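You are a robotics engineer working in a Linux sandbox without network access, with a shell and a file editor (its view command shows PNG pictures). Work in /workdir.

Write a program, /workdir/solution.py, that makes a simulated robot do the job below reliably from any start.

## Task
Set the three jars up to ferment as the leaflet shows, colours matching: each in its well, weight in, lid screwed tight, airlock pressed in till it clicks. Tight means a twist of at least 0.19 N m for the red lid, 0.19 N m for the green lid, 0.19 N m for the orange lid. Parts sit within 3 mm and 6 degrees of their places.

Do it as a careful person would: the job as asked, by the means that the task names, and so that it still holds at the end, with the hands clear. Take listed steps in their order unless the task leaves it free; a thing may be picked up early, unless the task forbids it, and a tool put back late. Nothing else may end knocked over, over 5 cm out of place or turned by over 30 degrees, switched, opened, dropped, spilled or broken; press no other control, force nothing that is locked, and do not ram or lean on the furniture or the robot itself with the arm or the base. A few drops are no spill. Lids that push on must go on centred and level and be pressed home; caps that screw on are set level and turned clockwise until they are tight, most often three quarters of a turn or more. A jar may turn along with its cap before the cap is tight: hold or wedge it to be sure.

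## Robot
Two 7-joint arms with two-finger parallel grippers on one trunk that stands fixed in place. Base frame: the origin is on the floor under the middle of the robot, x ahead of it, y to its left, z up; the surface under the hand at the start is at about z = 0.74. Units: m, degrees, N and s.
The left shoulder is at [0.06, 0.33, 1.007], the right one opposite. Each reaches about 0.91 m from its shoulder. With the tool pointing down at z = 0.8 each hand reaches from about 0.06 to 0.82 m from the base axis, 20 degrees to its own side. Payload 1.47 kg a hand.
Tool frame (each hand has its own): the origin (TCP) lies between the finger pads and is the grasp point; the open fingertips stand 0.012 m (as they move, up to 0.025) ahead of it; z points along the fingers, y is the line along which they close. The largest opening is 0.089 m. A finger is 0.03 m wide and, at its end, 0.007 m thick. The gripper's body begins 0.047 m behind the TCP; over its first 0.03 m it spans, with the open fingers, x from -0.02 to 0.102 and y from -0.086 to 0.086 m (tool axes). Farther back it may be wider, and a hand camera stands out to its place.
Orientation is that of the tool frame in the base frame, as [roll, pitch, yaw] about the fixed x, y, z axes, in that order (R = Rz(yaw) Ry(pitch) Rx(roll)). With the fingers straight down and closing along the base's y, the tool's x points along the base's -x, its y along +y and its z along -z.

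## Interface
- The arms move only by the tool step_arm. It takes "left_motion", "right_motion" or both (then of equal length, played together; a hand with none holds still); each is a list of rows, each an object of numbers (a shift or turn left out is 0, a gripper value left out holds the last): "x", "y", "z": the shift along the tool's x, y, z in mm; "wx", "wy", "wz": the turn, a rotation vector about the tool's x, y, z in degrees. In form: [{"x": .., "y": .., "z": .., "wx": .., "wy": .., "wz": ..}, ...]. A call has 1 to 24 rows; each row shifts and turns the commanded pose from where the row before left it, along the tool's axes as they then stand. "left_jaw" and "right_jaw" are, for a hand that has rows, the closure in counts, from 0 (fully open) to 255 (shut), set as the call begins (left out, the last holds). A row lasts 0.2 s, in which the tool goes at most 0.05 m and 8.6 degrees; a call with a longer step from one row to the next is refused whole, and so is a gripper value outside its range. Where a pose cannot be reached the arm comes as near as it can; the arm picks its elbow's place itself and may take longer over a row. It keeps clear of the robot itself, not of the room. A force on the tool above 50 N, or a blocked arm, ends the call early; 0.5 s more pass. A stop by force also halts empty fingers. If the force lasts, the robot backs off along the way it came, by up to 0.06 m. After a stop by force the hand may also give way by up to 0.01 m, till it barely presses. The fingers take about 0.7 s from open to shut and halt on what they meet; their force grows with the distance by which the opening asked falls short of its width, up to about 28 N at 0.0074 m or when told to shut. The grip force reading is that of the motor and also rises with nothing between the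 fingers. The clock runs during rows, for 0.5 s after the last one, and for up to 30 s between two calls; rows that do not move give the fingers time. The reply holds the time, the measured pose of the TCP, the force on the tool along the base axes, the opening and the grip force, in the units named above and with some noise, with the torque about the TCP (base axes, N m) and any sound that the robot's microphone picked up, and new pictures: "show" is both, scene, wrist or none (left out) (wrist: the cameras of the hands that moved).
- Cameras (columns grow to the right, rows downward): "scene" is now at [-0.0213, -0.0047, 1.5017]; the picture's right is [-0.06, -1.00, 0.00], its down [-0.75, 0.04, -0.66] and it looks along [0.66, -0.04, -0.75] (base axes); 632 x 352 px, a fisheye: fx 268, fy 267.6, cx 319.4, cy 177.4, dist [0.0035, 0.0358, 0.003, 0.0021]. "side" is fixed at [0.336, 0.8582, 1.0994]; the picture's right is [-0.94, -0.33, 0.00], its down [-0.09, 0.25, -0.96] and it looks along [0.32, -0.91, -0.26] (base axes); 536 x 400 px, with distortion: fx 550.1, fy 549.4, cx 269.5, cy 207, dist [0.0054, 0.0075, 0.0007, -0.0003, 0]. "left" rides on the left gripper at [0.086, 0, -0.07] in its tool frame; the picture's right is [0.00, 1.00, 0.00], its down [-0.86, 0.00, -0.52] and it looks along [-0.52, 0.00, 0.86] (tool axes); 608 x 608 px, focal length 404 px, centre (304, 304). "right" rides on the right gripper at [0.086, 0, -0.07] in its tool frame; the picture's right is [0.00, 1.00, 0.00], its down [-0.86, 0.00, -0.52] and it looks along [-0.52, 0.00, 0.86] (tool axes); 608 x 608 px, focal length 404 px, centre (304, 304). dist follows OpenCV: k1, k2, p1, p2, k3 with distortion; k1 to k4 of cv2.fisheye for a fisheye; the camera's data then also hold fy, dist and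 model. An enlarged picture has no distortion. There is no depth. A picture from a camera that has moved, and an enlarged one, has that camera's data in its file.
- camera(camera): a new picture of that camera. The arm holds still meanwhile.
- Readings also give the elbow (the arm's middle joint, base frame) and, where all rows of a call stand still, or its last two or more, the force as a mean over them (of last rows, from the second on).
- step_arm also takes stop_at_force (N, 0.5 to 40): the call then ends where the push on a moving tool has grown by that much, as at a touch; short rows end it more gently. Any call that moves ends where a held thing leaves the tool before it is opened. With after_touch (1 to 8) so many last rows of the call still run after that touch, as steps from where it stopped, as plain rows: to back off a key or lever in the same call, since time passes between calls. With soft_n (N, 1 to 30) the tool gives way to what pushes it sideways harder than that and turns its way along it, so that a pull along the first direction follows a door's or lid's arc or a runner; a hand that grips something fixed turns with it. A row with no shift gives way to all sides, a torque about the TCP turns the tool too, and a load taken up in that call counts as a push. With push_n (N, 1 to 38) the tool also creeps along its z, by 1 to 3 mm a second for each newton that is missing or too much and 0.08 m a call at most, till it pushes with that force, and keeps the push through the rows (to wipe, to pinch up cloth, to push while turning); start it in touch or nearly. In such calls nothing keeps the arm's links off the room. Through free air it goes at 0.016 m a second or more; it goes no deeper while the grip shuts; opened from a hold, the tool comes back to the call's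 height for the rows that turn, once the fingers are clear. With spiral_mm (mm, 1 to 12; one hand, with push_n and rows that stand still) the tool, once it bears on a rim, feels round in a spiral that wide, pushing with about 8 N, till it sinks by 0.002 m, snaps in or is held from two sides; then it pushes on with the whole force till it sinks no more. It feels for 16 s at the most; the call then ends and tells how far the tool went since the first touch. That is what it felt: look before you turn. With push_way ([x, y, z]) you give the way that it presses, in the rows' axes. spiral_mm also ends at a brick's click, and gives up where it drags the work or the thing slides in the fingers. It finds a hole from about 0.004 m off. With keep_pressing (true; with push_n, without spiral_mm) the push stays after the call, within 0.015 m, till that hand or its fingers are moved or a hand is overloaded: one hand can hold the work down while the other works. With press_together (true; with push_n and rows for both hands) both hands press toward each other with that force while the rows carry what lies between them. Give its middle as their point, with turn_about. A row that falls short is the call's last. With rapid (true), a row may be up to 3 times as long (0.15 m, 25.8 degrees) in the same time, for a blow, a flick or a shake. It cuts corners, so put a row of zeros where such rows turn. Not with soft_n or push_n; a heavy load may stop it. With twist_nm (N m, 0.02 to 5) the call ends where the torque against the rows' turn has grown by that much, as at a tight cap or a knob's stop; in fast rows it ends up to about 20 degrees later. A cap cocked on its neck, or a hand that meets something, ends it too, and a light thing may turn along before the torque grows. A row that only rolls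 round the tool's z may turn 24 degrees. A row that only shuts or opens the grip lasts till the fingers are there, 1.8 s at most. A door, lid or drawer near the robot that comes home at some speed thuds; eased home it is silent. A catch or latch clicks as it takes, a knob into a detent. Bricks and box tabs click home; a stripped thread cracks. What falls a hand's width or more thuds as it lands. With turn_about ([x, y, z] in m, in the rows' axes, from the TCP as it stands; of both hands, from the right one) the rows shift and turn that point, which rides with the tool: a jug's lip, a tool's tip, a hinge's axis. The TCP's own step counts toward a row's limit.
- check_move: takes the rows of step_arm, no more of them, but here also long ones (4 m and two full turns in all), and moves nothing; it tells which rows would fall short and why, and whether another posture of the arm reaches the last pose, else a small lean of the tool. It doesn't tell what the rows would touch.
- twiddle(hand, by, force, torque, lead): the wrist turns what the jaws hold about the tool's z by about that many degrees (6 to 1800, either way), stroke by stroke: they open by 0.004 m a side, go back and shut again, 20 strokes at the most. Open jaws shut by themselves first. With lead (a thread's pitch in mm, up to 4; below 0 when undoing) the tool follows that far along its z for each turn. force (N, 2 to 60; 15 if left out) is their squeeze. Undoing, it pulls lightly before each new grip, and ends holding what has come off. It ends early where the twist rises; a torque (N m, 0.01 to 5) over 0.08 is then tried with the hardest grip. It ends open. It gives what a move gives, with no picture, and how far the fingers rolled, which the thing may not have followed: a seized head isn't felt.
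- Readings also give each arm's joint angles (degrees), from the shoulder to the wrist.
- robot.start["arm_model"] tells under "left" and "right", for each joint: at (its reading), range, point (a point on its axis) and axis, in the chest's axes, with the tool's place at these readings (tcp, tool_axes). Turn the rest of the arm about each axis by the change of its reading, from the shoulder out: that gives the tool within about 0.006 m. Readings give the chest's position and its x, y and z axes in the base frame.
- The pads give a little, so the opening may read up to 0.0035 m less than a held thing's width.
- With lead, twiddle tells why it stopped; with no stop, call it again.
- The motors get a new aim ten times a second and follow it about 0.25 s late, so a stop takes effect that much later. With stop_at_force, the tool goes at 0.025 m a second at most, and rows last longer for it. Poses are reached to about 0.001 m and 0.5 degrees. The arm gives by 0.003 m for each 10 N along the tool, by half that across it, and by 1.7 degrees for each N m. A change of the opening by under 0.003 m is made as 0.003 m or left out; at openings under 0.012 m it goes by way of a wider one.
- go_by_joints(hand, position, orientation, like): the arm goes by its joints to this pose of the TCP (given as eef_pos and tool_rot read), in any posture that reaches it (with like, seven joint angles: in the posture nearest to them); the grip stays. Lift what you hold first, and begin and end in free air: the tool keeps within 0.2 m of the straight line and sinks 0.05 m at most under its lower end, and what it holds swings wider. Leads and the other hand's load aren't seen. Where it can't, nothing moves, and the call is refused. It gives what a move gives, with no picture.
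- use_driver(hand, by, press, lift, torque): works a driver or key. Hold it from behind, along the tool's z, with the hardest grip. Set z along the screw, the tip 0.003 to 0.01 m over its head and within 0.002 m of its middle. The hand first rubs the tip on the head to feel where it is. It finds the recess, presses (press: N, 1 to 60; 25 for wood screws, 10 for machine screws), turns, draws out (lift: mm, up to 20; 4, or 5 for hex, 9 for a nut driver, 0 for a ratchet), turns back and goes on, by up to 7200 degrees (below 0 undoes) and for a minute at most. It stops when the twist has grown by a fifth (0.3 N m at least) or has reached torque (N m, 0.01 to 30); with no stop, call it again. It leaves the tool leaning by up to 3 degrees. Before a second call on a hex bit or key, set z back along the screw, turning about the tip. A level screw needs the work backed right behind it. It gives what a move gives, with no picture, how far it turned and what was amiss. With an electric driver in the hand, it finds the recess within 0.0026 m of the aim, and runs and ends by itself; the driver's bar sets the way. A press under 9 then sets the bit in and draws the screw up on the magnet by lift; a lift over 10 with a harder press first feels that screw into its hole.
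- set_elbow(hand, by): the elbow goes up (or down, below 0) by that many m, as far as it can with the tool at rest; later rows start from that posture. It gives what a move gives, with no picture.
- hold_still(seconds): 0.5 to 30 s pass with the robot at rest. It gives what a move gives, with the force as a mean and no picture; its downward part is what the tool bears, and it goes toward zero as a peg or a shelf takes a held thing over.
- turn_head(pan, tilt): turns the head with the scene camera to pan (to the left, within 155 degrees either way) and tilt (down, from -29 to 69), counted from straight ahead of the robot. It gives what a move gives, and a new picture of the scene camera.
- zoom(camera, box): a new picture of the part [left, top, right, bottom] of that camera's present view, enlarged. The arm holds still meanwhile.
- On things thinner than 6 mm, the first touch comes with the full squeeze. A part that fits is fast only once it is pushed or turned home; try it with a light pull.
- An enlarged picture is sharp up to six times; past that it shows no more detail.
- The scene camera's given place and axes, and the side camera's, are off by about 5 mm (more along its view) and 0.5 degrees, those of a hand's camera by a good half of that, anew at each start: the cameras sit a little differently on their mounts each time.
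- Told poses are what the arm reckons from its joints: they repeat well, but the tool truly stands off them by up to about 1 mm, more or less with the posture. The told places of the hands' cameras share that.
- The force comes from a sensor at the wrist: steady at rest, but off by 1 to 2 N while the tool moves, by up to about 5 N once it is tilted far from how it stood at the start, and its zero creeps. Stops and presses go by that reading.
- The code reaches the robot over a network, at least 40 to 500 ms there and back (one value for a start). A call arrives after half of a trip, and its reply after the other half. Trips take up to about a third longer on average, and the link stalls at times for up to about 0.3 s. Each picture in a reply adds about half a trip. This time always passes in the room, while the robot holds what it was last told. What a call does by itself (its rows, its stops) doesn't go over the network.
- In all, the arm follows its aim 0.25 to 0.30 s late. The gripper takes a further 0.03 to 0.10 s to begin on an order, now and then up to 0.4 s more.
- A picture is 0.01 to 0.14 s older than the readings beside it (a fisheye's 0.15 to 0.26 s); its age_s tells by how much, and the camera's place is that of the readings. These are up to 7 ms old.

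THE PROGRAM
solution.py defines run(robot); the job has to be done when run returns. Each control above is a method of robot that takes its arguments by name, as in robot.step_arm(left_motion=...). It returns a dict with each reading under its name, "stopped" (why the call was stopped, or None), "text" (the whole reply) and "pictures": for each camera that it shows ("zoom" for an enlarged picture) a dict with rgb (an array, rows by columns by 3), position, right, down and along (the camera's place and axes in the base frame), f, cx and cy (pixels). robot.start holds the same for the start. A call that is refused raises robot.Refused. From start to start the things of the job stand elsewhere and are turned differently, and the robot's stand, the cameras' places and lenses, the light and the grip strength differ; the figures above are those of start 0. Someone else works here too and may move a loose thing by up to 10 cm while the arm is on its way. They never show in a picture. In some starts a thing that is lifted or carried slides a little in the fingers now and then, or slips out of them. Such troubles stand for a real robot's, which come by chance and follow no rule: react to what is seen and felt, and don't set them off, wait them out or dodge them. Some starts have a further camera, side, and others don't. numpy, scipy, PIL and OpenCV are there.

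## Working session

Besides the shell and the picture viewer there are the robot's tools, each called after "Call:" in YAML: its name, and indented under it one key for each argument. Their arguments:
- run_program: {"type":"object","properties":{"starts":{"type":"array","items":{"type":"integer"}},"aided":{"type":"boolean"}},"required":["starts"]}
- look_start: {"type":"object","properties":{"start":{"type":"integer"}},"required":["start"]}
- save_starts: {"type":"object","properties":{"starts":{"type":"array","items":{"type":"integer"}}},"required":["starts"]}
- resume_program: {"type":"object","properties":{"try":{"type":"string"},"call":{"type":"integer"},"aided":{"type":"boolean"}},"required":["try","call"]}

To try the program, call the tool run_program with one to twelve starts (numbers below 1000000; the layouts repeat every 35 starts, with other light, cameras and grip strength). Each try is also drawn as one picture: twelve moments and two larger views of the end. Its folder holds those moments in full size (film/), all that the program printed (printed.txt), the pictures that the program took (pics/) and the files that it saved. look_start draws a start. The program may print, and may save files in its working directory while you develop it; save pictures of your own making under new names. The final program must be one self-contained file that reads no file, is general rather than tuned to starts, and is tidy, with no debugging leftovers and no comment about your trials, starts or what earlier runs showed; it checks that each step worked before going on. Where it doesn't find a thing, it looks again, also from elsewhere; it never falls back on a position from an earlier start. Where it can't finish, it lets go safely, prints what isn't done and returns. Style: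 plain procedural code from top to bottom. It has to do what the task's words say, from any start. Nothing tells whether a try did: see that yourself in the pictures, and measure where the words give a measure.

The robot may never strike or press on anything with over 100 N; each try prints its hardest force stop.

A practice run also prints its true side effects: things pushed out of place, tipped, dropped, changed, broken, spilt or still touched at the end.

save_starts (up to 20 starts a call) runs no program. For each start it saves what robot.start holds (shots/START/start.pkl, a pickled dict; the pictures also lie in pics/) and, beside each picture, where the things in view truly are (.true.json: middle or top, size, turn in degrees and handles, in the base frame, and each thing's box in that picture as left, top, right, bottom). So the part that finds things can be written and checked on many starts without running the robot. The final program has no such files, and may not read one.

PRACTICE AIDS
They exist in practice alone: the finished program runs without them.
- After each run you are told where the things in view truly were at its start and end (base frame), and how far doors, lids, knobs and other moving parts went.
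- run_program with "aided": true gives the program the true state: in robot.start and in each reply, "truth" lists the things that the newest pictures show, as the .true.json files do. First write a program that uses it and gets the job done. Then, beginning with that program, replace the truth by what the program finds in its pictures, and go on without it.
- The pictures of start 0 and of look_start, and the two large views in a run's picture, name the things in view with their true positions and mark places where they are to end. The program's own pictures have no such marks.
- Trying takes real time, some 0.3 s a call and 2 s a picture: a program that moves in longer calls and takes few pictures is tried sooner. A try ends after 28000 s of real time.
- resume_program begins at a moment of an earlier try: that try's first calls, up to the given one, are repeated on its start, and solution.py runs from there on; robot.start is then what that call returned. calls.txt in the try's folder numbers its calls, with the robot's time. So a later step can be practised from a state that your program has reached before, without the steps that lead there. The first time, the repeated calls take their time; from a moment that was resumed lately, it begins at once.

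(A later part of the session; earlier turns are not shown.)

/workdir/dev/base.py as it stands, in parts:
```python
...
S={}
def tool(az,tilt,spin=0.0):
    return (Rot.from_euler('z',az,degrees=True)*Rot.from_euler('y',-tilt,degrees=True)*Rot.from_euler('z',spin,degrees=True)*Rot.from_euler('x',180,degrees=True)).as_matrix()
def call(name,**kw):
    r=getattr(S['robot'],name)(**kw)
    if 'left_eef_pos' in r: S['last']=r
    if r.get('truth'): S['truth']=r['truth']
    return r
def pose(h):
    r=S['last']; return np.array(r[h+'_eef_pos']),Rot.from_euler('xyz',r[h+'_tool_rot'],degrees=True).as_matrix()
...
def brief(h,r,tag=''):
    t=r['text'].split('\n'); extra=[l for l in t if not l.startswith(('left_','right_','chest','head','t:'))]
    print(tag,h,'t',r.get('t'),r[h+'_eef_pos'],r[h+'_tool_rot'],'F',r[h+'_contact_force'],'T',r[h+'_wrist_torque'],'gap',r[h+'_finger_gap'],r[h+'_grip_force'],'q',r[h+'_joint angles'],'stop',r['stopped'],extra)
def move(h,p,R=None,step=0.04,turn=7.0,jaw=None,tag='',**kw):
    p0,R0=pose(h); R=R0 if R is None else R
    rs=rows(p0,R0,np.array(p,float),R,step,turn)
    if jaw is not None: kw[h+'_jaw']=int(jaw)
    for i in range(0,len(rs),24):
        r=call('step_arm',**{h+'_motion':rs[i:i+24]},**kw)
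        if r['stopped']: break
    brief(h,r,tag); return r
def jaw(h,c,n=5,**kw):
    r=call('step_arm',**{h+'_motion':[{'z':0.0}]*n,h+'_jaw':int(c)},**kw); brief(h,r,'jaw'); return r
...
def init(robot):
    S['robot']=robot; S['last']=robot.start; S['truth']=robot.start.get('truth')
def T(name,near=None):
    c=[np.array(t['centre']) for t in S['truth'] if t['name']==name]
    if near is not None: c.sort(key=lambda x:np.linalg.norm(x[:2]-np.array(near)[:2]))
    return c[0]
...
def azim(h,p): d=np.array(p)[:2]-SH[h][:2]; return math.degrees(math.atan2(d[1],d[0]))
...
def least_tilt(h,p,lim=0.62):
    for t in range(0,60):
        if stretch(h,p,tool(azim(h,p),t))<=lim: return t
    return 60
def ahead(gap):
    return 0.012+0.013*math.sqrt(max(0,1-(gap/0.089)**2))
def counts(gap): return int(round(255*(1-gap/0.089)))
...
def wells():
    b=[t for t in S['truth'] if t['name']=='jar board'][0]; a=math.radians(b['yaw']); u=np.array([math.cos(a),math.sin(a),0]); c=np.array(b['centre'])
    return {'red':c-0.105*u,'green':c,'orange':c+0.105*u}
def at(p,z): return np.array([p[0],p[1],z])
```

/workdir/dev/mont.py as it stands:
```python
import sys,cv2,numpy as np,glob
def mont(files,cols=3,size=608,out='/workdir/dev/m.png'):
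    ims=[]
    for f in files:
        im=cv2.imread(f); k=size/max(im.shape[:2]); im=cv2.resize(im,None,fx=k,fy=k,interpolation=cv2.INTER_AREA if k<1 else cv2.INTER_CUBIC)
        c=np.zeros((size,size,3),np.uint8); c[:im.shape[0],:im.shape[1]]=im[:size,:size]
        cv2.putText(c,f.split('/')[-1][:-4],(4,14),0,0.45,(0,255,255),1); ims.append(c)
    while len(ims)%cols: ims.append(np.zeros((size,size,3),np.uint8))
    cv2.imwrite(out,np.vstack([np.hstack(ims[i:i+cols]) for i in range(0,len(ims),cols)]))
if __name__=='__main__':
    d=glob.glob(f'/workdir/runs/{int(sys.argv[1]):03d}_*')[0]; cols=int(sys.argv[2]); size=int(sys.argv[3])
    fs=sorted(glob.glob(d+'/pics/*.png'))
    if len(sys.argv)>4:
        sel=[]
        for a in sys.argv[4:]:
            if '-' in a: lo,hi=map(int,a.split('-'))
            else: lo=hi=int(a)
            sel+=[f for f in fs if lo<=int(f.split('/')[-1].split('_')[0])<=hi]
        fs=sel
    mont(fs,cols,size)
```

```bash
cd /workdir; cat $(ls -d runs/* | tail -1)/printed.txt | cut -c1-330
```

```text
joints right t 3.8 [0.4498, -0.4002, 1.0] [-179.9, 0.1, 0.1] F [-0.1, 0.3, 0.2] T [-0.04, -0.02, 0.01] gap 0.0889 0.1 q [-10.5, -15.2, 0.2, 127.2, 0.1, 68.1, -10.4] stop None []
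joints left t 7.9 [0.5504, 0.3, 0.9997] [179.7, -9.9, 0.0] F [0.3, 0.0, 0.2] T [-0.02, 0.05, -0.01] gap 0.0889 0.1 q [9.7, -4.3, -5.8, 119.1, -1.0, 55.3, 4.3] stop None []
orange tilt 32
 left t 9.8 [0.6874, 0.2171, 0.9308] [-179.5, -32.0, -10.5] F [0.4, 0.2, 1.1] T [-0.03, 0.1, -0.03] gap 0.0889 0.1 q [11.9, 17.0, -1.7, 115.0, 0.2, 16.0, -0.2] stop None ["left joints allow a turn about the tool's z of: [220.0, -220.0]"]
 left t 11.0 [0.6872, 0.215, 0.8799] [179.8, -32.1, -10.2] F [0.2, 0.2, 1.3] T [-0.02, 0.08, -0.02] gap 0.0889 0.1 q [11.0, 22.4, -0.6, 116.9, 1.3, 8.6, -0.9] stop None ["left joints allow a turn about the tool's z of: [220.0, -220.0]"]
 left t 13.8 [0.6861, 0.216, 0.8296] [179.8, -32.1, -10.2] F [-0.2, 0.0, 0.6] T [0.0, 0.01, 0.01] gap 0.0889 0.0 q [10.6, 28.5, -0.1, 117.6, 1.4, 1.8, -1.2] stop None ["left joints allow a turn about the tool's z of: [230.0, -230.0]"]
jaw left t 16.1 [0.686, 0.2162, 0.8297] [179.7, -32.1, -10.3] F [-0.7, -1.7, 0.6] T [-0.05, -0.01, 0.01] gap 0.0625 27.5 q [10.1, 28.5, 0.3, 117.7, 1.5, 1.8, -1.5] stop None ["left joints allow a turn about the tool's z of: [230.0, -230.0]"]
 left t 17.9 [0.6868, 0.2164, 0.859] [-179.7, -31.9, -10.6] F [-0.1, 0.1, -3.6] T [-0.02, -0.01, -0.01] gap 0.0625 28.1 q [11.4, 24.8, -1.1, 117.3, 1.0, 6.0, -0.8] stop None ["left joints allow a turn about the tool's z of: [220.0, -220.0]"]
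 left t 19.7 [0.6869, 0.2162, 0.859] [-179.7, -32.0, -10.6] F [0.0, -0.1, -3.3] T [0.0, 0.01, 0.0] gap 0.0625 27.8 q [11.4, 24.8, -1.1, 117.4, 1.0, 5.9, -0.8] stop None []
 left t 21.8 [0.6869, 0.2152, 0.9606] [-179.7, -31.9, -10.1] F [-0.1, -0.5, -3.2] T [0.05, 0.0, 0.03] gap 0.0625 28.0 q [12.4, 14.4, -2.0, 113.2, -0.2, 20.5, 0.7] stop None ["left joints allow a turn about the tool's z of: [210.0, -210.0]"]
 left t 25.8 [0.7083, -0.1624, 0.9615] [179.7, -32.3, -37.0] F [0.5, 0.6, -2.7] T [-0.02, 0.1, -0.07] gap 0.0625 27.7 q [33.8, 53.7, 7.0, 50.7, -7.2, 43.6, 3.0] stop None ["left joints allow a turn about the tool's z of: [190.0, -190.0]"]
 left t 27.6 [0.7086, -0.1635, 0.8718] [-179.7, -31.9, -37.4] F [0.4, -0.2, -2.0] T [0.06, 0.1, -0.01] gap 0.0625 27.3 q [34.0, 58.4, 5.9, 56.7, -8.2, 33.2, 4.0] stop None ["left joints allow a turn about the tool's z of: [190.0, -190.0]"]
 left t 28.7 [0.7086, -0.1624, 0.8623] [179.7, -32.0, -37.1] F [0.1, 0.0, -2.6] T [0.03, 0.06, -0.01] gap 0.0625 28.3 q [33.6, 59.0, 6.3, 57.4, -7.9, 31.9, 3.7] stop None ["left joints allow a turn about the tool's z of: [190.0, -190.0]"]
 left t 31.4 [0.7089, -0.1629, 0.8377] [179.8, -32.1, -37.1] F [0.7, 0.0, -1.3] T [-0.02, 0.05, -0.04] gap 0.0625 27.6 q [33.8, 61.2, 5.9, 57.5, -8.1, 29.5, 3.9] stop stopped in row 8 (left hand): the force on the tool changed by as much as was asked; the commanded pose now lies on the row's line, as far along as the tool got ["
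 left t 33.2 [0.7089, -0.1629, 0.8377] [179.8, -32.0, -37.1] F [0.8, 0.0, -1.4] T [0.0, 0.04, -0.03] gap 0.0625 28.1 q [33.8, 61.2, 5.9, 57.5, -8.1, 29.5, 3.9] stop None []
jaw left t 35.5 [0.7089, -0.1629, 0.8376] [179.8, -32.0, -37.1] F [0.3, 0.2, 0.8] T [0.01, 0.08, -0.04] gap 0.0889 0.0 q [33.8, 61.3, 5.9, 57.4, -8.1, 29.6, 3.9] stop None ["left joints allow a turn about the tool's z of: [200.0, -190.0]"]
 left t 37.1 [0.7082, -0.1632, 0.9592] [180.0, -31.7, -37.3] F [0.5, 0.0, 0.7] T [0.03, 0.11, -0.02] gap 0.0889 0.1 q [34.1, 54.7, 6.8, 48.9, -7.3, 45.0, 2.9] stop None ["left joints allow a turn about the tool's z of: [190.0, -190.0]"]
[{'name': 'jar board', 'centre': [0.707, -0.058, 0.754], 'size': [0.34, 0.11, 0.028], 'yaw': -89.0, 'tilt': 0, 'foot_top_z': [0.74, 0.768]}, {'name': 'beet jar', 'centre': [0.832, 0.262, 0.794], 'size': [0.063, 0.063, 0.108], 'yaw': -63.0, 'tilt': 0, 'foot_top_z': [0.74, 0.848]}, {'name': 'bean jar', 'centre': [0.73, 0.337, 0.79
green tilt 15
 left t 41.7 [0.7309, 0.3352, 0.9314] [180.0, -15.2, 0.3] F [0.0, 0.1, 0.4] T [-0.03, 0.01, -0.01] gap 0.0889 0.0 q [2.2, 30.1, -3.4, 86.6, 2.4, 48.2, -1.6] stop None ["left joints allow a turn about the tool's z of: [190.0, -200.0]"]
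 left t 43.7 [0.73, 0.3388, 0.8799] [180.0, -14.9, 0.8] F [0.3, -0.2, 0.4] T [0.02, 0.05, 0.01] gap 0.0889 0.0 q [1.9, 33.3, -3.3, 90.2, 2.7, 41.6, -1.5] stop None ["left joints allow a turn about the tool's z of: [200.0, -200.0]"]
 left t 46.5 [0.7301, 0.3365, 0.8298] [180.0, -14.9, 0.8] F [-0.1, 0.0, 0.6] T [-0.02, 0.0, 0.0] gap 0.0889 0.0 q [2.0, 37.6, -3.0, 92.1, 2.9, 35.5, -1.5] stop None ["left joints allow a turn about the tool's z of: [200.0, -200.0]"]
jaw left t 48.8 [0.7301, 0.3366, 0.8303] [180.0, -15.0, 0.8] F [0.1, -0.3, 0.8] T [0.07, -0.02, -0.03] gap 0.062 28.0 q [2.0, 37.5, -3.0, 92.1, 2.9, 35.5, -1.5] stop None ["left joints allow a turn about the tool's z of: [200.0, -200.0]"]
 left t 50.6 [0.7297, 0.337, 0.8594] [-180.0, -14.8, 0.3] F [0.0, -0.1, -3.1] T [0.0, 0.0, 0.0] gap 0.062 27.5 q [1.8, 34.9, -3.0, 91.2, 2.7, 39.2, -2.0] stop None ["left joints allow a turn about the tool's z of: [200.0, -200.0]"]
 left t 52.4 [0.7299, 0.337, 0.8597] [-180.0, -14.8, 0.3] F [0.2, 0.0, -3.5] T [-0.01, 0.03, 0.0] gap 0.062 27.3 q [1.8, 34.9, -3.0, 91.2, 2.7, 39.2, -2.0] stop None []
 left t 54.4 [0.7296, 0.3367, 0.9605] [180.0, -14.9, 0.8] F [0.1, 0.0, -3.7] T [0.0, 0.01, 0.0] gap 0.062 27.6 q [2.1, 28.7, -3.4, 83.8, 2.0, 52.6, -0.9] stop None ["left joints allow a turn about the tool's z of: [190.0, -190.0]"]
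 left t 58.5 [0.7068, -0.0574, 0.959] [-179.6, -15.1, -31.3] F [0.7, 0.4, -3.1] T [-0.04, 0.09, -0.03] gap 0.062 28.3 q [28.4, 54.0, 6.6, 42.4, -6.3, 68.8, 1.9] stop None ["left joints allow a turn about the tool's z of: [180.0, -180.0]"]
 left t 60.5 [0.707, -0.0587, 0.8701] [179.9, -15.2, -30.6] F [0.4, -0.5, -3.3] T [0.07, 0.05, 0.01] gap 0.062 27.4 q [27.6, 54.6, 6.5, 56.0, -6.4, 54.6, 3.1] stop None ["left joints allow a turn about the tool's z of: [190.0, -190.0]"]
 left t 61.8 [0.7067, -0.0578, 0.8645] [179.9, -15.2, -31.1] F [-0.2, 0.3, -3.3] T [-0.04, -0.02, -0.02] gap 0.062 28.0 q [27.4, 54.6, 6.7, 56.8, -6.4, 53.8, 2.5] stop None ["left joints allow a turn about the tool's z of: [190.0, -190.0]"]
 left t 64.5 [0.708, -0.0587, 0.8385] [-180.0, -15.3, -31.2] F [0.2, -0.1, -2.2] T [-0.02, -0.05, 0.0] gap 0.062 27.8 q [27.4, 56.5, 6.5, 57.7, -6.7, 50.8, 2.7] stop stopped in row 8 (left hand): the force on the tool changed by as much as was asked; the commanded pose now lies on the row's line, as far along as the tool got ["l
 left t 66.3 [0.7074, -0.0587, 0.8384] [-180.0, -15.3, -31.1] F [0.5, 0.3, -2.2] T [-0.01, -0.07, 0.0] gap 0.062 27.8 q [27.5, 56.3, 6.5, 58.1, -6.7, 50.6, 2.7] stop None []
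jaw left t 68.6 [0.707, -0.0583, 0.8383] [179.8, -14.8, -31.1] F [0.5, -0.2, 0.6] T [0.03, 0.09, -0.01] gap 0.0889 0.0 q [27.4, 56.7, 6.6, 57.3, -6.5, 51.5, 2.6] stop None ["left joints allow a turn about the tool's z of: [190.0, -190.0]"]
 left t 70.4 [0.7063, -0.0584, 0.9595] [180.0, -15.0, -30.6] F [0.3, 0.4, 0.8] T [-0.05, 0.07, -0.02] gap 0.0889 0.0 q [28.4, 54.2, 6.6, 41.8, -6.0, 69.2, 2.4] stop None ["left joints allow a turn about the tool's z of: [180.0, -180.0]"]
[{'name': 'jar board', 'centre': [0.707, -0.058, 0.754], 'size': [0.34, 0.11, 0.028], 'yaw': -89.0, 'tilt': 0, 'foot_top_z': [0.74, 0.768]}, {'name': 'beet jar', 'centre': [0.832, 0.262, 0.794], 'size': [0.063, 0.063, 0.108], 'yaw': -63.0, 'tilt': 0, 'foot_top_z': [0.74, 0.848]}, {'name': 'bean jar', 'centre': [0.706, -0.058, 0.
red tilt 20
 left t 73.3 [0.8334, 0.2614, 0.9328] [-179.8, -20.2, -5.3] F [0.4, 0.4, 0.3] T [-0.08, 0.05, -0.02] gap 0.0889 0.0 q [4.8, 54.4, 0.7, 47.9, -0.8, 57.6, 0.1] stop None ["left joints allow a turn about the tool's z of: [190.0, -190.0]"]
 left t 74.6 [0.8321, 0.2623, 0.8795] [179.9, -20.1, -5.1] F [0.3, 0.3, 0.3] T [-0.04, 0.03, -0.02] gap 0.0889 0.0 q [4.5, 55.4, 0.8, 54.8, -0.6, 49.8, 0.1] stop None ["left joints allow a turn about the tool's z of: [190.0, -190.0]"]
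 left t 77.5 [0.8319, 0.2618, 0.8292] [179.8, -20.0, -5.1] F [0.2, 0.4, 0.1] T [-0.08, 0.01, -0.03] gap 0.0889 0.1 q [4.5, 58.5, 0.8, 57.4, -0.6, 44.1, 0.1] stop None ["left joints allow a turn about the tool's z of: [190.0, -190.0]"]
jaw left t 79.7 [0.8317, 0.2618, 0.8297] [-179.8, -20.0, -5.2] F [0.1, 0.1, 0.3] T [0.04, -0.03, -0.01] gap 0.0627 28.1 q [4.8, 58.4, 0.5, 57.6, -0.9, 44.0, 0.4] stop None ["left joints allow a turn about the tool's z of: [190.0, -190.0]"]
 left t 81.5 [0.832, 0.2623, 0.8596] [179.8, -19.9, -5.0] F [0.0, -0.2, -3.2] T [0.03, 0.01, 0.02] gap 0.0627 27.7 q [4.5, 56.5, 0.9, 55.9, -0.6, 47.7, 0.1] stop None ["left joints allow a turn about the tool's z of: [190.0, -190.0]"]
 left t 83.3 [0.8322, 0.2623, 0.8598] [179.8, -19.9, -5.0] F [0.3, -0.1, -3.3] T [0.0, 0.05, 0.01] gap 0.0627 27.7 q [4.5, 56.5, 0.9, 55.9, -0.6, 47.6, 0.1] stop None []
 left t 85.4 [0.8317, 0.2617, 0.9597] [179.8, -19.9, -5.0] F [0.3, 0.1, -3.7] T [-0.02, 0.02, -0.01] gap 0.0627 28.2 q [4.6, 54.7, 0.9, 42.7, -0.6, 62.7, 0.1] stop None ["left joints allow a turn about the tool's z of: [180.0, -180.0]"]
 left t 88.2 [0.707, 0.0471, 0.9596] [-179.6, -20.0, -23.5] F [0.2, 0.1, -3.3] T [-0.01, 0.02, -0.01] gap 0.0627 27.6 q [19.4, 33.2, 5.9, 79.1, -5.1, 47.9, 3.1] stop None ["left joints allow a turn about the tool's z of: [200.0, -190.0]"]
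 left t 90.1 [0.7048, 0.0467, 0.87] [179.8, -20.2, -23.8] F [0.3, 0.1, -2.6] T [-0.02, 0.05, -0.02] gap 0.0627 28.0 q [19.1, 38.1, 5.8, 86.5, -5.5, 35.4, 3.1] stop None ["left joints allow a turn about the tool's z of: [200.0, -200.0]"]
 left t 92.0 [0.705, 0.0457, 0.865] [-180.0, -19.9, -23.6] F [0.3, 0.2, -3.4] T [-0.04, 0.05, -0.02] gap 0.0627 27.9 q [19.5, 38.7, 5.5, 86.2, -5.8, 35.4, 3.7] stop None ["left joints allow a turn about the tool's z of: [200.0, -200.0]"]
 left t 94.9 [0.7049, 0.0461, 0.8378] [-179.9, -20.1, -23.6] F [0.8, -0.3, -2.1] T [-0.01, -0.01, 0.0] gap 0.0627 27.9 q [19.6, 41.0, 5.2, 87.2, -6.1, 31.9, 4.0] stop stopped in row 9 (left hand): the force on the tool changed by as much as was asked; the commanded pose now lies on the row's line, as far along as the tool got ["
 left t 96.7 [0.7049, 0.046, 0.8378] [-179.9, -20.0, -23.6] F [0.8, -0.1, -2.4] T [-0.02, -0.01, -0.01] gap 0.0627 27.4 q [19.6, 41.0, 5.1, 87.2, -6.1, 32.0, 4.0] stop None []
jaw left t 99.7 [0.7049, 0.0476, 0.8373] [-179.9, -20.0, -23.6] F [0.3, 0.0, 0.2] T [-0.01, 0.04, 0.0] gap 0.0889 0.0 q [19.5, 40.9, 5.2, 87.4, -6.1, 31.8, 3.9] stop None ["left joints allow a turn about the tool's z of: [200.0, -200.0]"]
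 left t 101.5 [0.7054, 0.0469, 0.9597] [-179.9, -20.0, -23.5] F [0.3, 0.0, 0.3] T [-0.02, 0.03, 0.0] gap 0.0889 0.1 q [19.0, 32.9, 6.3, 79.7, -4.8, 47.6, 2.8] stop None ["left joints allow a turn about the tool's z of: [200.0, -190.0]"]
[{'name': 'jar board', 'centre': [0.707, -0.058, 0.754], 'size': [0.34, 0.11, 0.028], 'yaw': -89.0, 'tilt': 0, 'foot_top_z': [0.74, 0.768]}, {'name': 'beet jar', 'centre': [0.705, 0.046, 0.802], 'size': [0.063, 0.063, 0.108], 'yaw': -81.0, 'tilt': 0, 'foot_top_z': [0.748, 0.856]}, {'name': 'bean jar', 'centre': [0.706, -0.058, 0
```

```bash
cd /workdir; python3 - <<'E'
s=open('dev/base.py').read()
s=s.replace("""    t=r['text'].split('\\n'); extra=[l for l in t if not l.startswith(('left_','right_','chest','head','t:'))]
    print(tag,h,'t',r.get('t'),r[h+'_eef_pos'],r[h+'_tool_rot'],'F',r[h+'_contact_force'],'T',r[h+'_wrist_torque'],'gap',r[h+'_finger_gap'],r[h+'_grip_force'],'q',r[h+'_joint angles'],'stop',r['stopped'],extra)""",
"""    t=r['text'].split('\\n'); extra=[l[:230].replace('the commanded pose now lies on the row\\'s line, as far along as the tool got','') for l in t if not l.startswith(('left_','right_','chest','head','t:')) and 'joints allow' not in l]
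    f=lambda v:' '.join(map(str,v))
    if tag or extra: print(tag,h[0],S.get('n'),f(r[h+'_eef_pos']),'|',f(r[h+'_tool_rot']),'F',f(r[h+'_contact_force']),'T',f(r[h+'_wrist_torque']),'gap',r[h+'_finger_gap'],*extra)""")
s=s.replace("    r=getattr(S['robot'],name)(**kw)\n","    r=getattr(S['robot'],name)(**kw); S['n']=S.get('n',0)+1\n")
s=s.replace("return 0.012+0.013*math.sqrt(max(0,1-(gap/0.089)**2))","return math.sqrt(0.055**2-(0.0355-(0.089-gap)/2)**2)-0.030")
s+='''
def fine(h,p,R,tol=0.0005):
    for i in range(3):
        p0,R0=pose(h)
        if np.linalg.norm((p0-p)[:2])<tol: break
        move(h,p,R)
def show(*names):
    for t in S['truth']:
        if any(n in t['name'] for n in names): print('   TRUE',t['name'],t['centre'],t['yaw'],t['tilt'],t['foot_top_z'])
'''
open('dev/base.py','w').write(s)
E
cat > dev/e3.py <<'E'
def weight(h,src,j):
    t=least_tilt(h,at(j,0.91),0.635); print('tilt',t)
    def tcp(p,z,R): return at(p,z)-R[:,2]*0.025
    R=tool(azim(h,src),t)
    move(h,tcp(src,0.90,R),R,jaw=counts(0.035)); move(h,tcp(src,0.78,R),R); fine(h,tcp(src,0.78,R),R)
    move(h,tcp(src,0.7525,R),R,step=0.01,stop_at_force=5,tag='down')
    jaw(h,255,show='wrist')
    move(h,tcp(src,0.89,R),R,tag='up')
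    R=tool(azim(h,j),t)
    move(h,tcp(j,0.89,R),R); move(h,tcp(j,0.875,R),R); fine(h,tcp(j,0.875,R),R); call('camera',camera=h)
    move(h,tcp(j,0.82,R),R,step=0.005,stop_at_force=3,tag='in')
    jaw(h,counts(0.019),show='wrist')
    move(h,tcp(j,0.89,R),R,step=0.02,tag='out',show='both')
    show('weight')
def run(robot):
    init(robot); W=wells()
    J={'red':T('beet jar'),'green':T('bean jar'),'orange':T('carrot jar')}
    weight('left',np.array([0.607,0.23,0]),J['red'])
    move('left',[0.5,0.5,1.0],tool(20,0))
    weight('right',np.array([0.607,0.058,0]),J['green'])
    weight('right',np.array([0.442,0.254,0]),J['orange'])
    h='right'; src=np.array([0.564,-0.219,0]); j=J['orange']
    R=tool(60,0)
    move(h,at(src,0.92),R,jaw=0); move(h,at(src,0.80),R); fine(h,at(src,0.80),R)
    move(h,at(src,0.764),R,step=0.01,stop_at_force=5,tag='down')
    jaw(h,255,show='wrist')
    move(h,at(src,0.91),R,tag='up')
    move(h,at(j,0.91),R); move(h,at(j,0.89),R); fine(h,at(j,0.89),R); call('camera',camera=h)
    move(h,at(j,0.86),R,step=0.003,stop_at_force=4,tag='on',show='both'); show('orange lid','carrot')
    for i in range(12):
        r=call('step_arm',right_motion=[{'wz':7.5}]*2,push_n=5,show='scene' if i%3==2 else 'none'); brief(h,r,'turn')
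        if i%3==2: show('orange lid','carrot')
E
cat dev/base.py dev/e3.py > solution.py
```

```text
(no output)
```

Call:
resume_program:
  try: "005_start0"
  call: 44
  aided: true

```text
start 0: the program ran to its end; ended at 220 s after 67 calls; force stops 0; side effects: pj lid2 is still touched; picture: runs/006_start0/film.png
truly, at the start (base frame, m): jar board middle [0.707, -0.058, 0.754], turned -89.0 degrees; beet jar middle [0.832, 0.262, 0.794], turned -63.0 degrees; glass weight middle [0.442, 0.254, 0.751], turned -113.0 degrees; bean jar middle [0.73, 0.337, 0.794], turned -79.0 degrees; glass weight middle [0.607, 0.23, 0.751], turned -97.0 degrees; carrot jar middle [0.687, 0.216, 0.794], turned -112.0 degrees; glass weight middle [0.607, 0.058, 0.751], turned -79.0 degrees; red lid middle [0.565, -0.458, 0.75], turned -86.0 degrees; red airlock middle [0.758, -0.377, 0.793], turned -107.0 degrees; green lid middle [0.577, -0.336, 0.75], turned -72.0 degrees; green airlock middle [0.737, -0.443, 0.793], turned -107.0 degrees; orange lid middle [0.564, -0.219, 0.75], turned -87.0 degrees; orange airlock middle [0.779, -0.31, 0.793], turned -107.0 degrees; airlock stand middle [0.758, -0.377, 0.754], turned -107.0 degrees
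truly, at the end (base frame, m): jar board middle [0.707, -0.058, 0.754], turned -89.0 degrees; beet jar middle [0.705, 0.048, 0.802], turned -77.0 degrees; glass weight middle [0.711, -0.161, 0.829], turned -165.0 degrees; bean jar middle [0.707, -0.058, 0.802], turned -100.0 degrees; glass weight middle [0.705, 0.049, 0.829], turned -103.0 degrees; carrot jar middle [0.709, -0.162, 0.802], turned -148.0 degrees; glass weight middle [0.707, -0.055, 0.829], turned -29.0 degrees; red lid middle [0.565, -0.458, 0.75], turned -86.0 degrees; red airlock middle [0.758, -0.377, 0.793], turned -107.0 degrees; green lid middle [0.577, -0.336, 0.75], turned -72.0 degrees; green airlock middle [0.737, -0.443, 0.793], turned -107.0 degrees; orange lid middle [0.709, -0.162, 0.857], turned 94.0 degrees; orange airlock middle [0.779, -0.31, 0.793], turned -107.0 degrees; airlock stand middle [0.758, -0.377, 0.754], turned -107.0 degrees; leaflet middle [0.98, -0.336, 0.873], turned -91.0 degrees
43 | 180.0 0.0 14.1 F 0.5 -0.1 -0.1 T 0.02 0.07 0.0 gap 0.0185
   TRUE glass weight [0.708, -0.164, 0.829] -156.0 0 [0.818, 0.84]
   TRUE glass weight [0.705, 0.049, 0.829] -103.0 0 [0.818, 0.84]
   TRUE glass weight [0.706, -0.055, 0.829] -29.0 0 [0.818, 0.84]
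down r 47 0.5642 -0.219 0.7641 | 179.8 0.0 59.8 F 0.3 -0.2 0.1 T 0.03 0.05 0.01 gap 0.0884
jaw r 48 0.5642 -0.2195 0.7641 | 179.8 0.0 59.8 F 0.3 -0.4 -0.1 T 0.06 0.04 0.01 gap 0.0601
up r 49 0.5635 -0.2188 0.9107 | 180.0 0.1 59.9 F 0.2 -0.1 0.0 T 0.01 0.02 0.0 gap 0.0601
on r 55 0.7093 -0.1628 0.8799 | -179.9 -0.3 59.9 F 0.1 0.1 0.3 T 0.02 0.02 0.01 gap 0.0601 stopped in row 6 (right hand): the force on the tool changed by as much as was asked; 
   TRUE carrot jar [0.708, -0.163, 0.802] -140.0 0 [0.748, 0.856]
   TRUE orange lid [0.71, -0.163, 0.866] -87.0 0 [0.856, 0.876]
turn r 56 0.7097 -0.163 0.8793 | -179.8 0.0 45.1 F -2.2 -1.3 6.0 T 0.03 0.22 0.06 gap 0.0601
turn r 57 0.7087 -0.1635 0.8736 | 180.0 0.1 29.9 F 0.1 -0.1 -4.5 T 0.03 0.01 0.01 gap 0.0601
turn r 58 0.7091 -0.1622 0.873 | 180.0 -0.2 15.0 F -1.0 0.4 2.5 T -0.03 0.08 0.02 gap 0.0601
   TRUE carrot jar [0.709, -0.162, 0.802] -147.0 0 [0.748, 0.856]
   TRUE orange lid [0.709, -0.162, 0.859] -132.0 0 [0.849, 0.869]
turn r 59 0.7092 -0.1624 0.8728 | 180.0 -0.3 0.0 F -1.6 0.6 4.4 T -0.01 0.09 0.04 gap 0.0601
turn r 60 0.7094 -0.1624 0.8727 | 179.9 -0.2 -15.0 F -2.0 0.1 4.1 T -0.1 0.14 0.06 gap 0.0601
turn r 61 0.7091 -0.1624 0.8725 | -180.0 -0.3 -29.8 F -1.4 0.7 4.4 T -0.04 0.14 0.05 gap 0.0601
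   TRUE carrot jar [0.709, -0.162, 0.802] -147.0 0 [0.748, 0.856]
   TRUE orange lid [0.709, -0.162, 0.858] -177.0 0 [0.848, 0.869]
turn r 62 0.7094 -0.1626 0.8726 | 179.9 -0.2 -45.1 F -1.4 0.6 4.1 T -0.09 0.13 0.05 gap 0.0601
turn r 63 0.7092 -0.1624 0.8724 | 179.9 -0.3 -59.9 F -1.1 1.0 3.8 T -0.12 0.15 0.03 gap 0.0601
turn r 64 0.7093 -0.1624 0.8722 | 179.8 -0.2 -75.1 F -0.7 0.5 4.1 T -0.04 0.15 0.04 gap 0.0601
   TRUE carrot jar [0.709, -0.162, 0.802] -147.0 0 [0.748, 0.856]
   TRUE orange lid [0.709, -0.162, 0.858] 138.0 0 [0.848, 0.868]
turn r 65 0.7093 -0.1624 0.8721 | 179.8 -0.2 -89.7 F -1.3 0.7 4.4 T -0.03 0.09 0.05 gap 0.0601
turn r 66 0.7093 -0.1622 0.8717 | 179.8 -0.1 -104.9 F -1.9 0.8 5.3 T -0.01 0.17 0.04 gap 0.0601
turn r 67 0.7094 -0.1622 0.8715 | 179.7 0.0 -119.8 F -2.1 0.6 5.4 T -0.04 0.14 0.05 gap 0.0601
   TRUE carrot jar [0.709, -0.162, 0.802] -148.0 0 [0.748, 0.856]
   TRUE orange lid [0.709, -0.162, 0.857] 94.0 0 [0.847, 0.868]
```

```bash
cd /workdir; head -32 runs/006_start0/printed.txt | cut -c1-200; ls runs/006_start0/pics | grep png | tr '\n' ' '
```

```text
tilt 3
down l 6 0.6059 0.2302 0.7772 | 180.0 -3.1 -10.2 F 0.0 -0.5 0.7 T 0.07 0.0 0.02 gap 0.0348
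jaw l 7 0.6058 0.2306 0.7774 | -179.7 -3.0 -10.5 F 0.1 0.0 0.4 T 0.06 0.0 0.01 gap 0.0136
up l 8 0.6048 0.2299 0.9145 | -179.8 -3.0 -10.5 F 0.3 -0.1 0.0 T 0.0 0.03 0.01 gap 0.0136
in l 15 0.7043 0.0464 0.8578 | 179.9 -3.1 -23.7 F 0.1 0.1 0.6 T -0.02 -0.02 0.01 gap 0.0136 stopped in row 11 (left hand): the force on the tool changed by as much as was asked; 
jaw l 16 0.7042 0.0461 0.8577 | 179.9 -3.1 -23.7 F 0.0 -1.2 0.1 T -0.04 0.01 0.0 gap 0.0172
out l 17 0.7029 0.0469 0.9145 | -179.9 -3.1 -24.2 F 0.6 -0.1 -0.5 T 0.02 0.09 0.0 gap 0.0185
   TRUE glass weight [0.442, 0.254, 0.751] -113.0 0 [0.74, 0.762]
   TRUE glass weight [0.705, 0.049, 0.829] -103.0 0 [0.818, 0.84]
   TRUE glass weight [0.607, 0.058, 0.751] -79.0 0 [0.74, 0.762]
tilt 2
down r 23 0.6061 0.057 0.7776 | 179.8 -1.8 35.4 F 0.1 0.0 0.2 T 0.01 0.0 0.0 gap 0.0348
jaw r 24 0.6061 0.0569 0.7776 | 179.8 -1.8 34.9 F -0.1 -0.2 0.2 T 0.04 -0.02 0.01 gap 0.0136
up r 25 0.6056 0.0575 0.9145 | 179.8 -2.0 35.4 F -0.3 0.2 -0.2 T -0.02 -0.06 0.0 gap 0.0136
in r 29 0.7059 -0.0586 0.8574 | -179.9 -2.1 22.6 F 0.0 0.2 0.5 T -0.03 -0.01 0.0 gap 0.0136 stopped in row 11 (right hand): the force on the tool changed by as much as was asked; 
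jaw r 30 0.7059 -0.0586 0.8573 | -179.9 -2.1 23.1 F 0.2 0.2 0.0 T 0.0 0.01 -0.02 gap 0.0172
out r 31 0.7054 -0.0587 0.9133 | -179.9 -1.8 22.6 F 0.4 -0.1 -0.2 T 0.02 0.05 0.0 gap 0.0185
   TRUE glass weight [0.442, 0.254, 0.751] -113.0 0 [0.74, 0.762]
   TRUE glass weight [0.705, 0.049, 0.829] -103.0 0 [0.818, 0.84]
   TRUE glass weight [0.706, -0.055, 0.829] -29.0 0 [0.818, 0.84]
tilt 0
down r 34 0.4423 0.2536 0.7768 | 180.0 -0.1 56.8 F -0.1 -0.2 0.1 T 0.04 -0.02 0.02 gap 0.0343
jaw r 35 0.4422 0.2536 0.7766 | 180.0 -0.1 56.8 F -0.1 -0.3 -0.1 T 0.05 -0.01 0.01 gap 0.0136
up r 36 0.4426 0.2548 0.9144 | 179.9 0.3 56.8 F 0.1 -0.2 -1.3 T 0.03 0.02 0.01 gap 0.0136
in r 41 0.7092 -0.1632 0.8544 | -179.8 0.0 14.7 F 0.5 -0.2 0.3 T 0.04 0.03 0.01 gap 0.0136 stopped in row 11 (right hand): the force on the tool changed by as much as was asked; 
jaw r 42 0.7091 -0.163 0.8543 | -180.0 0.1 14.7 F -0.1 -0.6 -0.1 T 0.06 0.04 -0.01 gap 0.0172
out r 43 0.7085 -0.1633 0.9143 | 180.0 0.0 14.1 F 0.5 -0.1 -0.1 T 0.02 0.07 0.0 gap 0.0185
   TRUE glass weight [0.708, -0.164, 0.829] -156.0 0 [0.818, 0.84]
   TRUE glass weight [0.705, 0.049, 0.829] -103.0 0 [0.818, 0.84]
   TRUE glass weight [0.706, -0.055, 0.829] -29.0 0 [0.818, 0.84]
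down r 47 0.5642 -0.219 0.7641 | 179.8 0.0 59.8 F 0.3 -0.2 0.1 T 0.03 0.05 0.01 gap 0.0884
jaw r 48 0.5642 -0.2195 0.7641 | 179.8 0.0 59.8 F 0.3 -0.4 -0.1 T 0.06 0.04 0.01 gap 0.0601
061_left.png 061_scene.png 069_left.png 078_left.png 080_left.png 081_left.png 081_scene.png 089_right.png 094_right.png 097_right.png 098_right.png 098_scene.png 102_right.png 109_right.png 111_right.png 112_right.png 112_scene.png 117_right.png 124_right.png 125_right.png 125_scene.png 128_scene.png 131_scene.png 134_scene.png 137_scene.png 
```

```bash
cd /workdir; python3 - <<'E'
import sys; sys.path.insert(0,'dev')
from mont import mont
mont([f'runs/006_start0/pics/{n}.png' for n in '069_left 078_left 080_left 081_left 124_right 125_right'.split()],3,608)
E
```

```text
(no output)
```

View /workdir/dev/m.png

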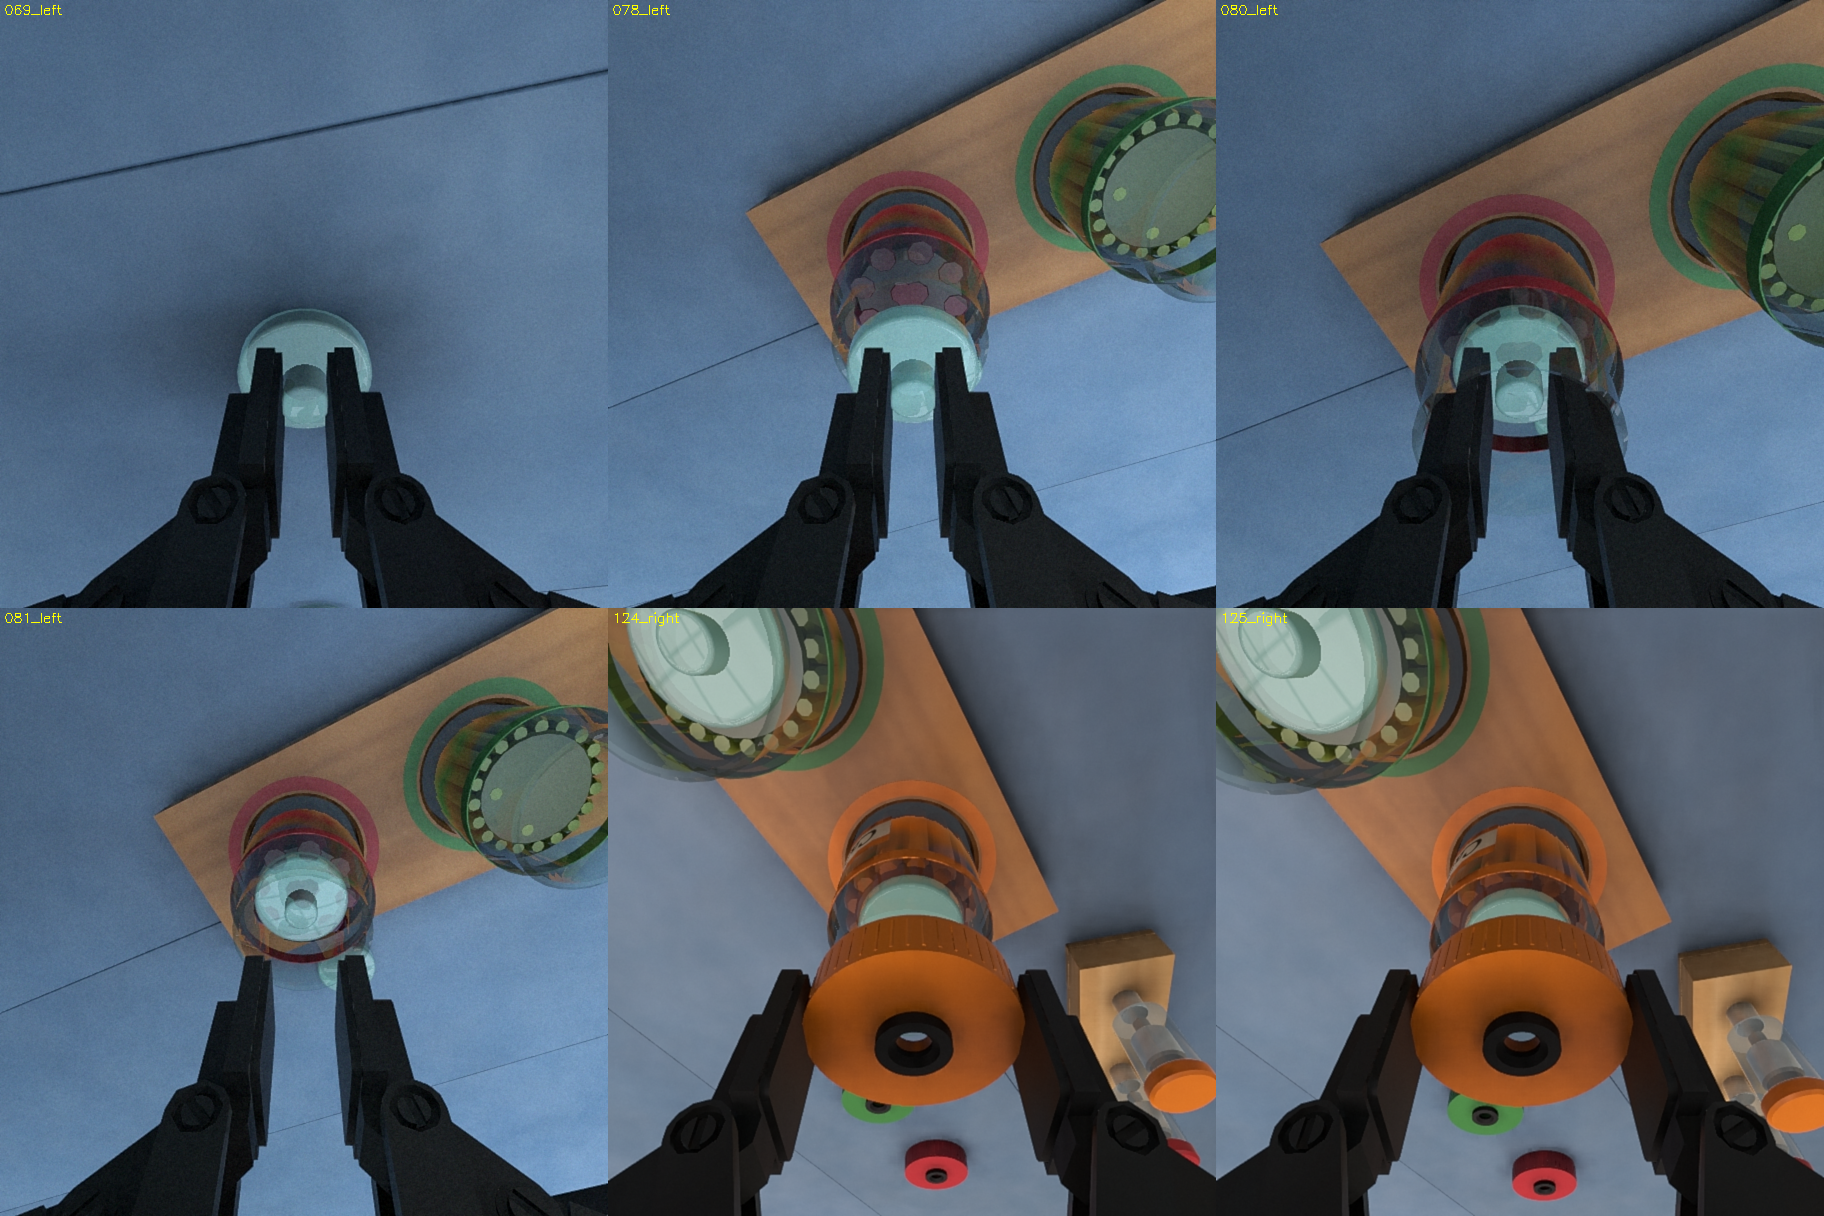

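```bash
cd /workdir; tail -3 runs/006_start0/calls.txt; cat > dev/e4.py <<'E'
def run(robot):
    init(robot); h='right'
    for k in range(3):
        jaw(h,counts(0.072))
        p,R=pose(h)
        r=call('step_arm',right_motion=[{'wz':-20}]*9); brief(h,r,'back')
        jaw(h,255)
        for i in range(9):
            r=call('step_arm',right_motion=[{'wz':5}]*4,push_n=5,show='scene' if i%3==2 else 'none'); brief(h,r,'turn')
            if i%3==2: show('orange lid','carrot')
            if r['right_wrist_torque'][2]>0.1: break
        else: continue
        break
    for push in (5,10,15,20,25):
        for i in range(3):
            r=call('step_arm',right_motion=[{'wz':1.5}]*4,push_n=push,show='scene' if i==2 else 'none'); brief(h,r,'push%d'%push)
        show('orange lid','carrot')
    show('weight')
E
cat dev/base.py dev/e4.py > solution.py
```

```text
109 217.6 s step_arm
110 218.8 s step_arm
111 220.1 s step_arm
```

Call:
resume_program:
  try: "006_start0"
  call: 111
  aided: true

```text
start 0: the program ran to its end; ended at 251 s after 19 calls; force stops 1, the hardest at 50 N; side effects: pj jar2 is still touched; picture: runs/007_start0/film.png
truly, at the start (base frame, m): jar board middle [0.707, -0.058, 0.754], turned -89.0 degrees; beet jar middle [0.832, 0.262, 0.794], turned -63.0 degrees; glass weight middle [0.442, 0.254, 0.751], turned -113.0 degrees; bean jar middle [0.73, 0.337, 0.794], turned -79.0 degrees; glass weight middle [0.607, 0.23, 0.751], turned -97.0 degrees; carrot jar middle [0.687, 0.216, 0.794], turned -112.0 degrees; glass weight middle [0.607, 0.058, 0.751], turned -79.0 degrees; red lid middle [0.565, -0.458, 0.75], turned -86.0 degrees; red airlock middle [0.758, -0.377, 0.793], turned -107.0 degrees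; green lid middle [0.577, -0.336, 0.75], turned -72.0 degrees; green airlock middle [0.737, -0.443, 0.793], turned -107.0 degrees; orange lid middle [0.564, -0.219, 0.75], turned -87.0 degrees; orange airlock middle [0.779, -0.31, 0.793], turned -107.0 degrees; airlock stand middle [0.758, -0.377, 0.754], turned -107.0 degrees
truly, at the end (base frame, m): jar board middle [0.707, -0.059, 0.754], turned -89.0 degrees; beet jar middle [0.705, 0.045, 0.802], turned -76.0 degrees; glass weight middle [0.438, 0.252, 0.751], turned -113.0 degrees; bean jar middle [0.517, 0.318, 0.772], turned -50.0 degrees; glass weight middle [0.705, 0.046, 0.829], turned -105.0 degrees; carrot jar middle [0.709, -0.165, 0.802], turned 146.0 degrees; glass weight middle [0.711, -0.168, 0.829], turned 163.0 degrees; red lid middle [0.565, -0.458, 0.75], turned -86.0 degrees; red airlock middle [0.758, -0.377, 0.793], turned -107.0 degrees; green lid middle [0.577, -0.336, 0.75], turned -72.0 degrees; green airlock middle [0.737, -0.443, 0.793], turned -107.0 degrees; orange lid middle [0.564, -0.219, 0.75], turned -87.0 degrees; orange airlock middle [0.779, -0.31, 0.793], turned -107.0 degrees; airlock stand middle [0.758, -0.377, 0.754], turned -107.0 degrees; leaflet middle [0.98, -0.336, 0.873], turned -91.0 degrees
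 0.4 0.26 0.13 gap 0.0092 stops so far: 1, the hardest at 50 N
   TRUE carrot jar [0.714, -0.165, 0.805] -163.0 6 [0.746, 0.863]
   TRUE orange lid [0.564, -0.219, 0.75] -87.0 0 [0.74, 0.76]
push10 r 8 0.7083 -0.1455 0.8671 | -176.4 -1.7 16.5 F -7.1 6.8 9.4 T 0.58 0.41 0.15 gap 0.0084 stops so far: 1, the hardest at 50 N
push10 r 9 0.7088 -0.1447 0.8663 | -176.0 -1.8 10.7 F -5.2 8.8 8.3 T 0.58 0.25 0.24 gap 0.0079 stops so far: 1, the hardest at 50 N
push10 r 10 0.7099 -0.1445 0.8657 | -176.1 -1.8 4.7 F -4.7 8.4 10.5 T 0.51 0.15 0.27 gap 0.0079 stops so far: 1, the hardest at 50 N
   TRUE carrot jar [0.712, -0.164, 0.803] -178.0 2 [0.747, 0.859]
   TRUE orange lid [0.564, -0.219, 0.75] -87.0 0 [0.74, 0.76]
push15 r 11 0.7103 -0.1445 0.865 | -176.3 -1.6 -0.8 F -6.4 8.3 15.3 T 0.19 0.32 0.47 gap 0.0084 stops so far: 1, the hardest at 50 N
push15 r 12 0.7121 -0.1444 0.865 | -176.1 -1.9 -7.0 F -3.6 8.2 15.4 T 0.14 0.02 0.41 gap 0.0084 stops so far: 1, the hardest at 50 N
push15 r 13 0.714 -0.1445 0.865 | -176.1 -1.6 -12.7 F -1.0 8.4 14.8 T 0.14 -0.13 0.4 gap 0.0084 stops so far: 1, the hardest at 50 N
   TRUE carrot jar [0.711, -0.164, 0.803] 167.0 2 [0.748, 0.858]
   TRUE orange lid [0.564, -0.219, 0.75] -87.0 0 [0.74, 0.76]
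push20 r 14 0.7155 -0.1446 0.8647 | -176.0 -1.7 -18.6 F 0.6 8.0 19.6 T -0.17 -0.07 0.63 gap 0.0088 stops so far: 1, the hardest at 50 N
push20 r 15 0.7171 -0.1452 0.8634 | -175.9 -1.6 -24.5 F 5.1 7.9 18.7 T -0.17 -0.01 0.6 gap 0.0084 stops so far: 1, the hardest at 50 N
push20 r 16 0.7186 -0.1458 0.8632 | -175.9 -1.2 -30.6 F 5.0 7.3 20.8 T -0.14 -0.09 0.7 gap 0.0092 stops so far: 1, the hardest at 50 N
   TRUE carrot jar [0.71, -0.165, 0.802] 153.0 0 [0.748, 0.856]
   TRUE orange lid [0.564, -0.219, 0.75] -87.0 0 [0.74, 0.76]
push25 r 17 0.7193 -0.1466 0.8626 | -175.4 -0.9 -36.7 F 4.0 5.8 25.1 T -0.04 -0.07 0.65 gap 0.0108 stops so far: 1, the hardest at 50 N
push25 r 18 0.7203 -0.1478 0.8622 | -175.4 -0.1 -42.6 F 6.0 4.7 25.2 T 0.1 0.07 0.63 gap 0.0121 stops so far: 1, the hardest at 50 N
push25 r 19 0.7205 -0.1489 0.8622 | -175.1 0.3 -48.6 F 7.4 4.9 24.2 T 0.03 0.01 0.6 gap 0.0132 stops so far: 1, the hardest at 50 N
   TRUE carrot jar [0.709, -0.165, 0.802] 146.0 0 [0.748, 0.856]
   TRUE orange lid [0.564, -0.219, 0.75] -87.0 0 [0.74, 0.76]
   TRUE glass weight [0.438, 0.252, 0.751] -113.0 0 [0.74, 0.762]
   TRUE glass weight [0.705, 0.046, 0.829] -105.0 0 [0.818, 0.84]
   TRUE glass weight [0.711, -0.168, 0.829] 163.0 0 [0.818, 0.84]
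```

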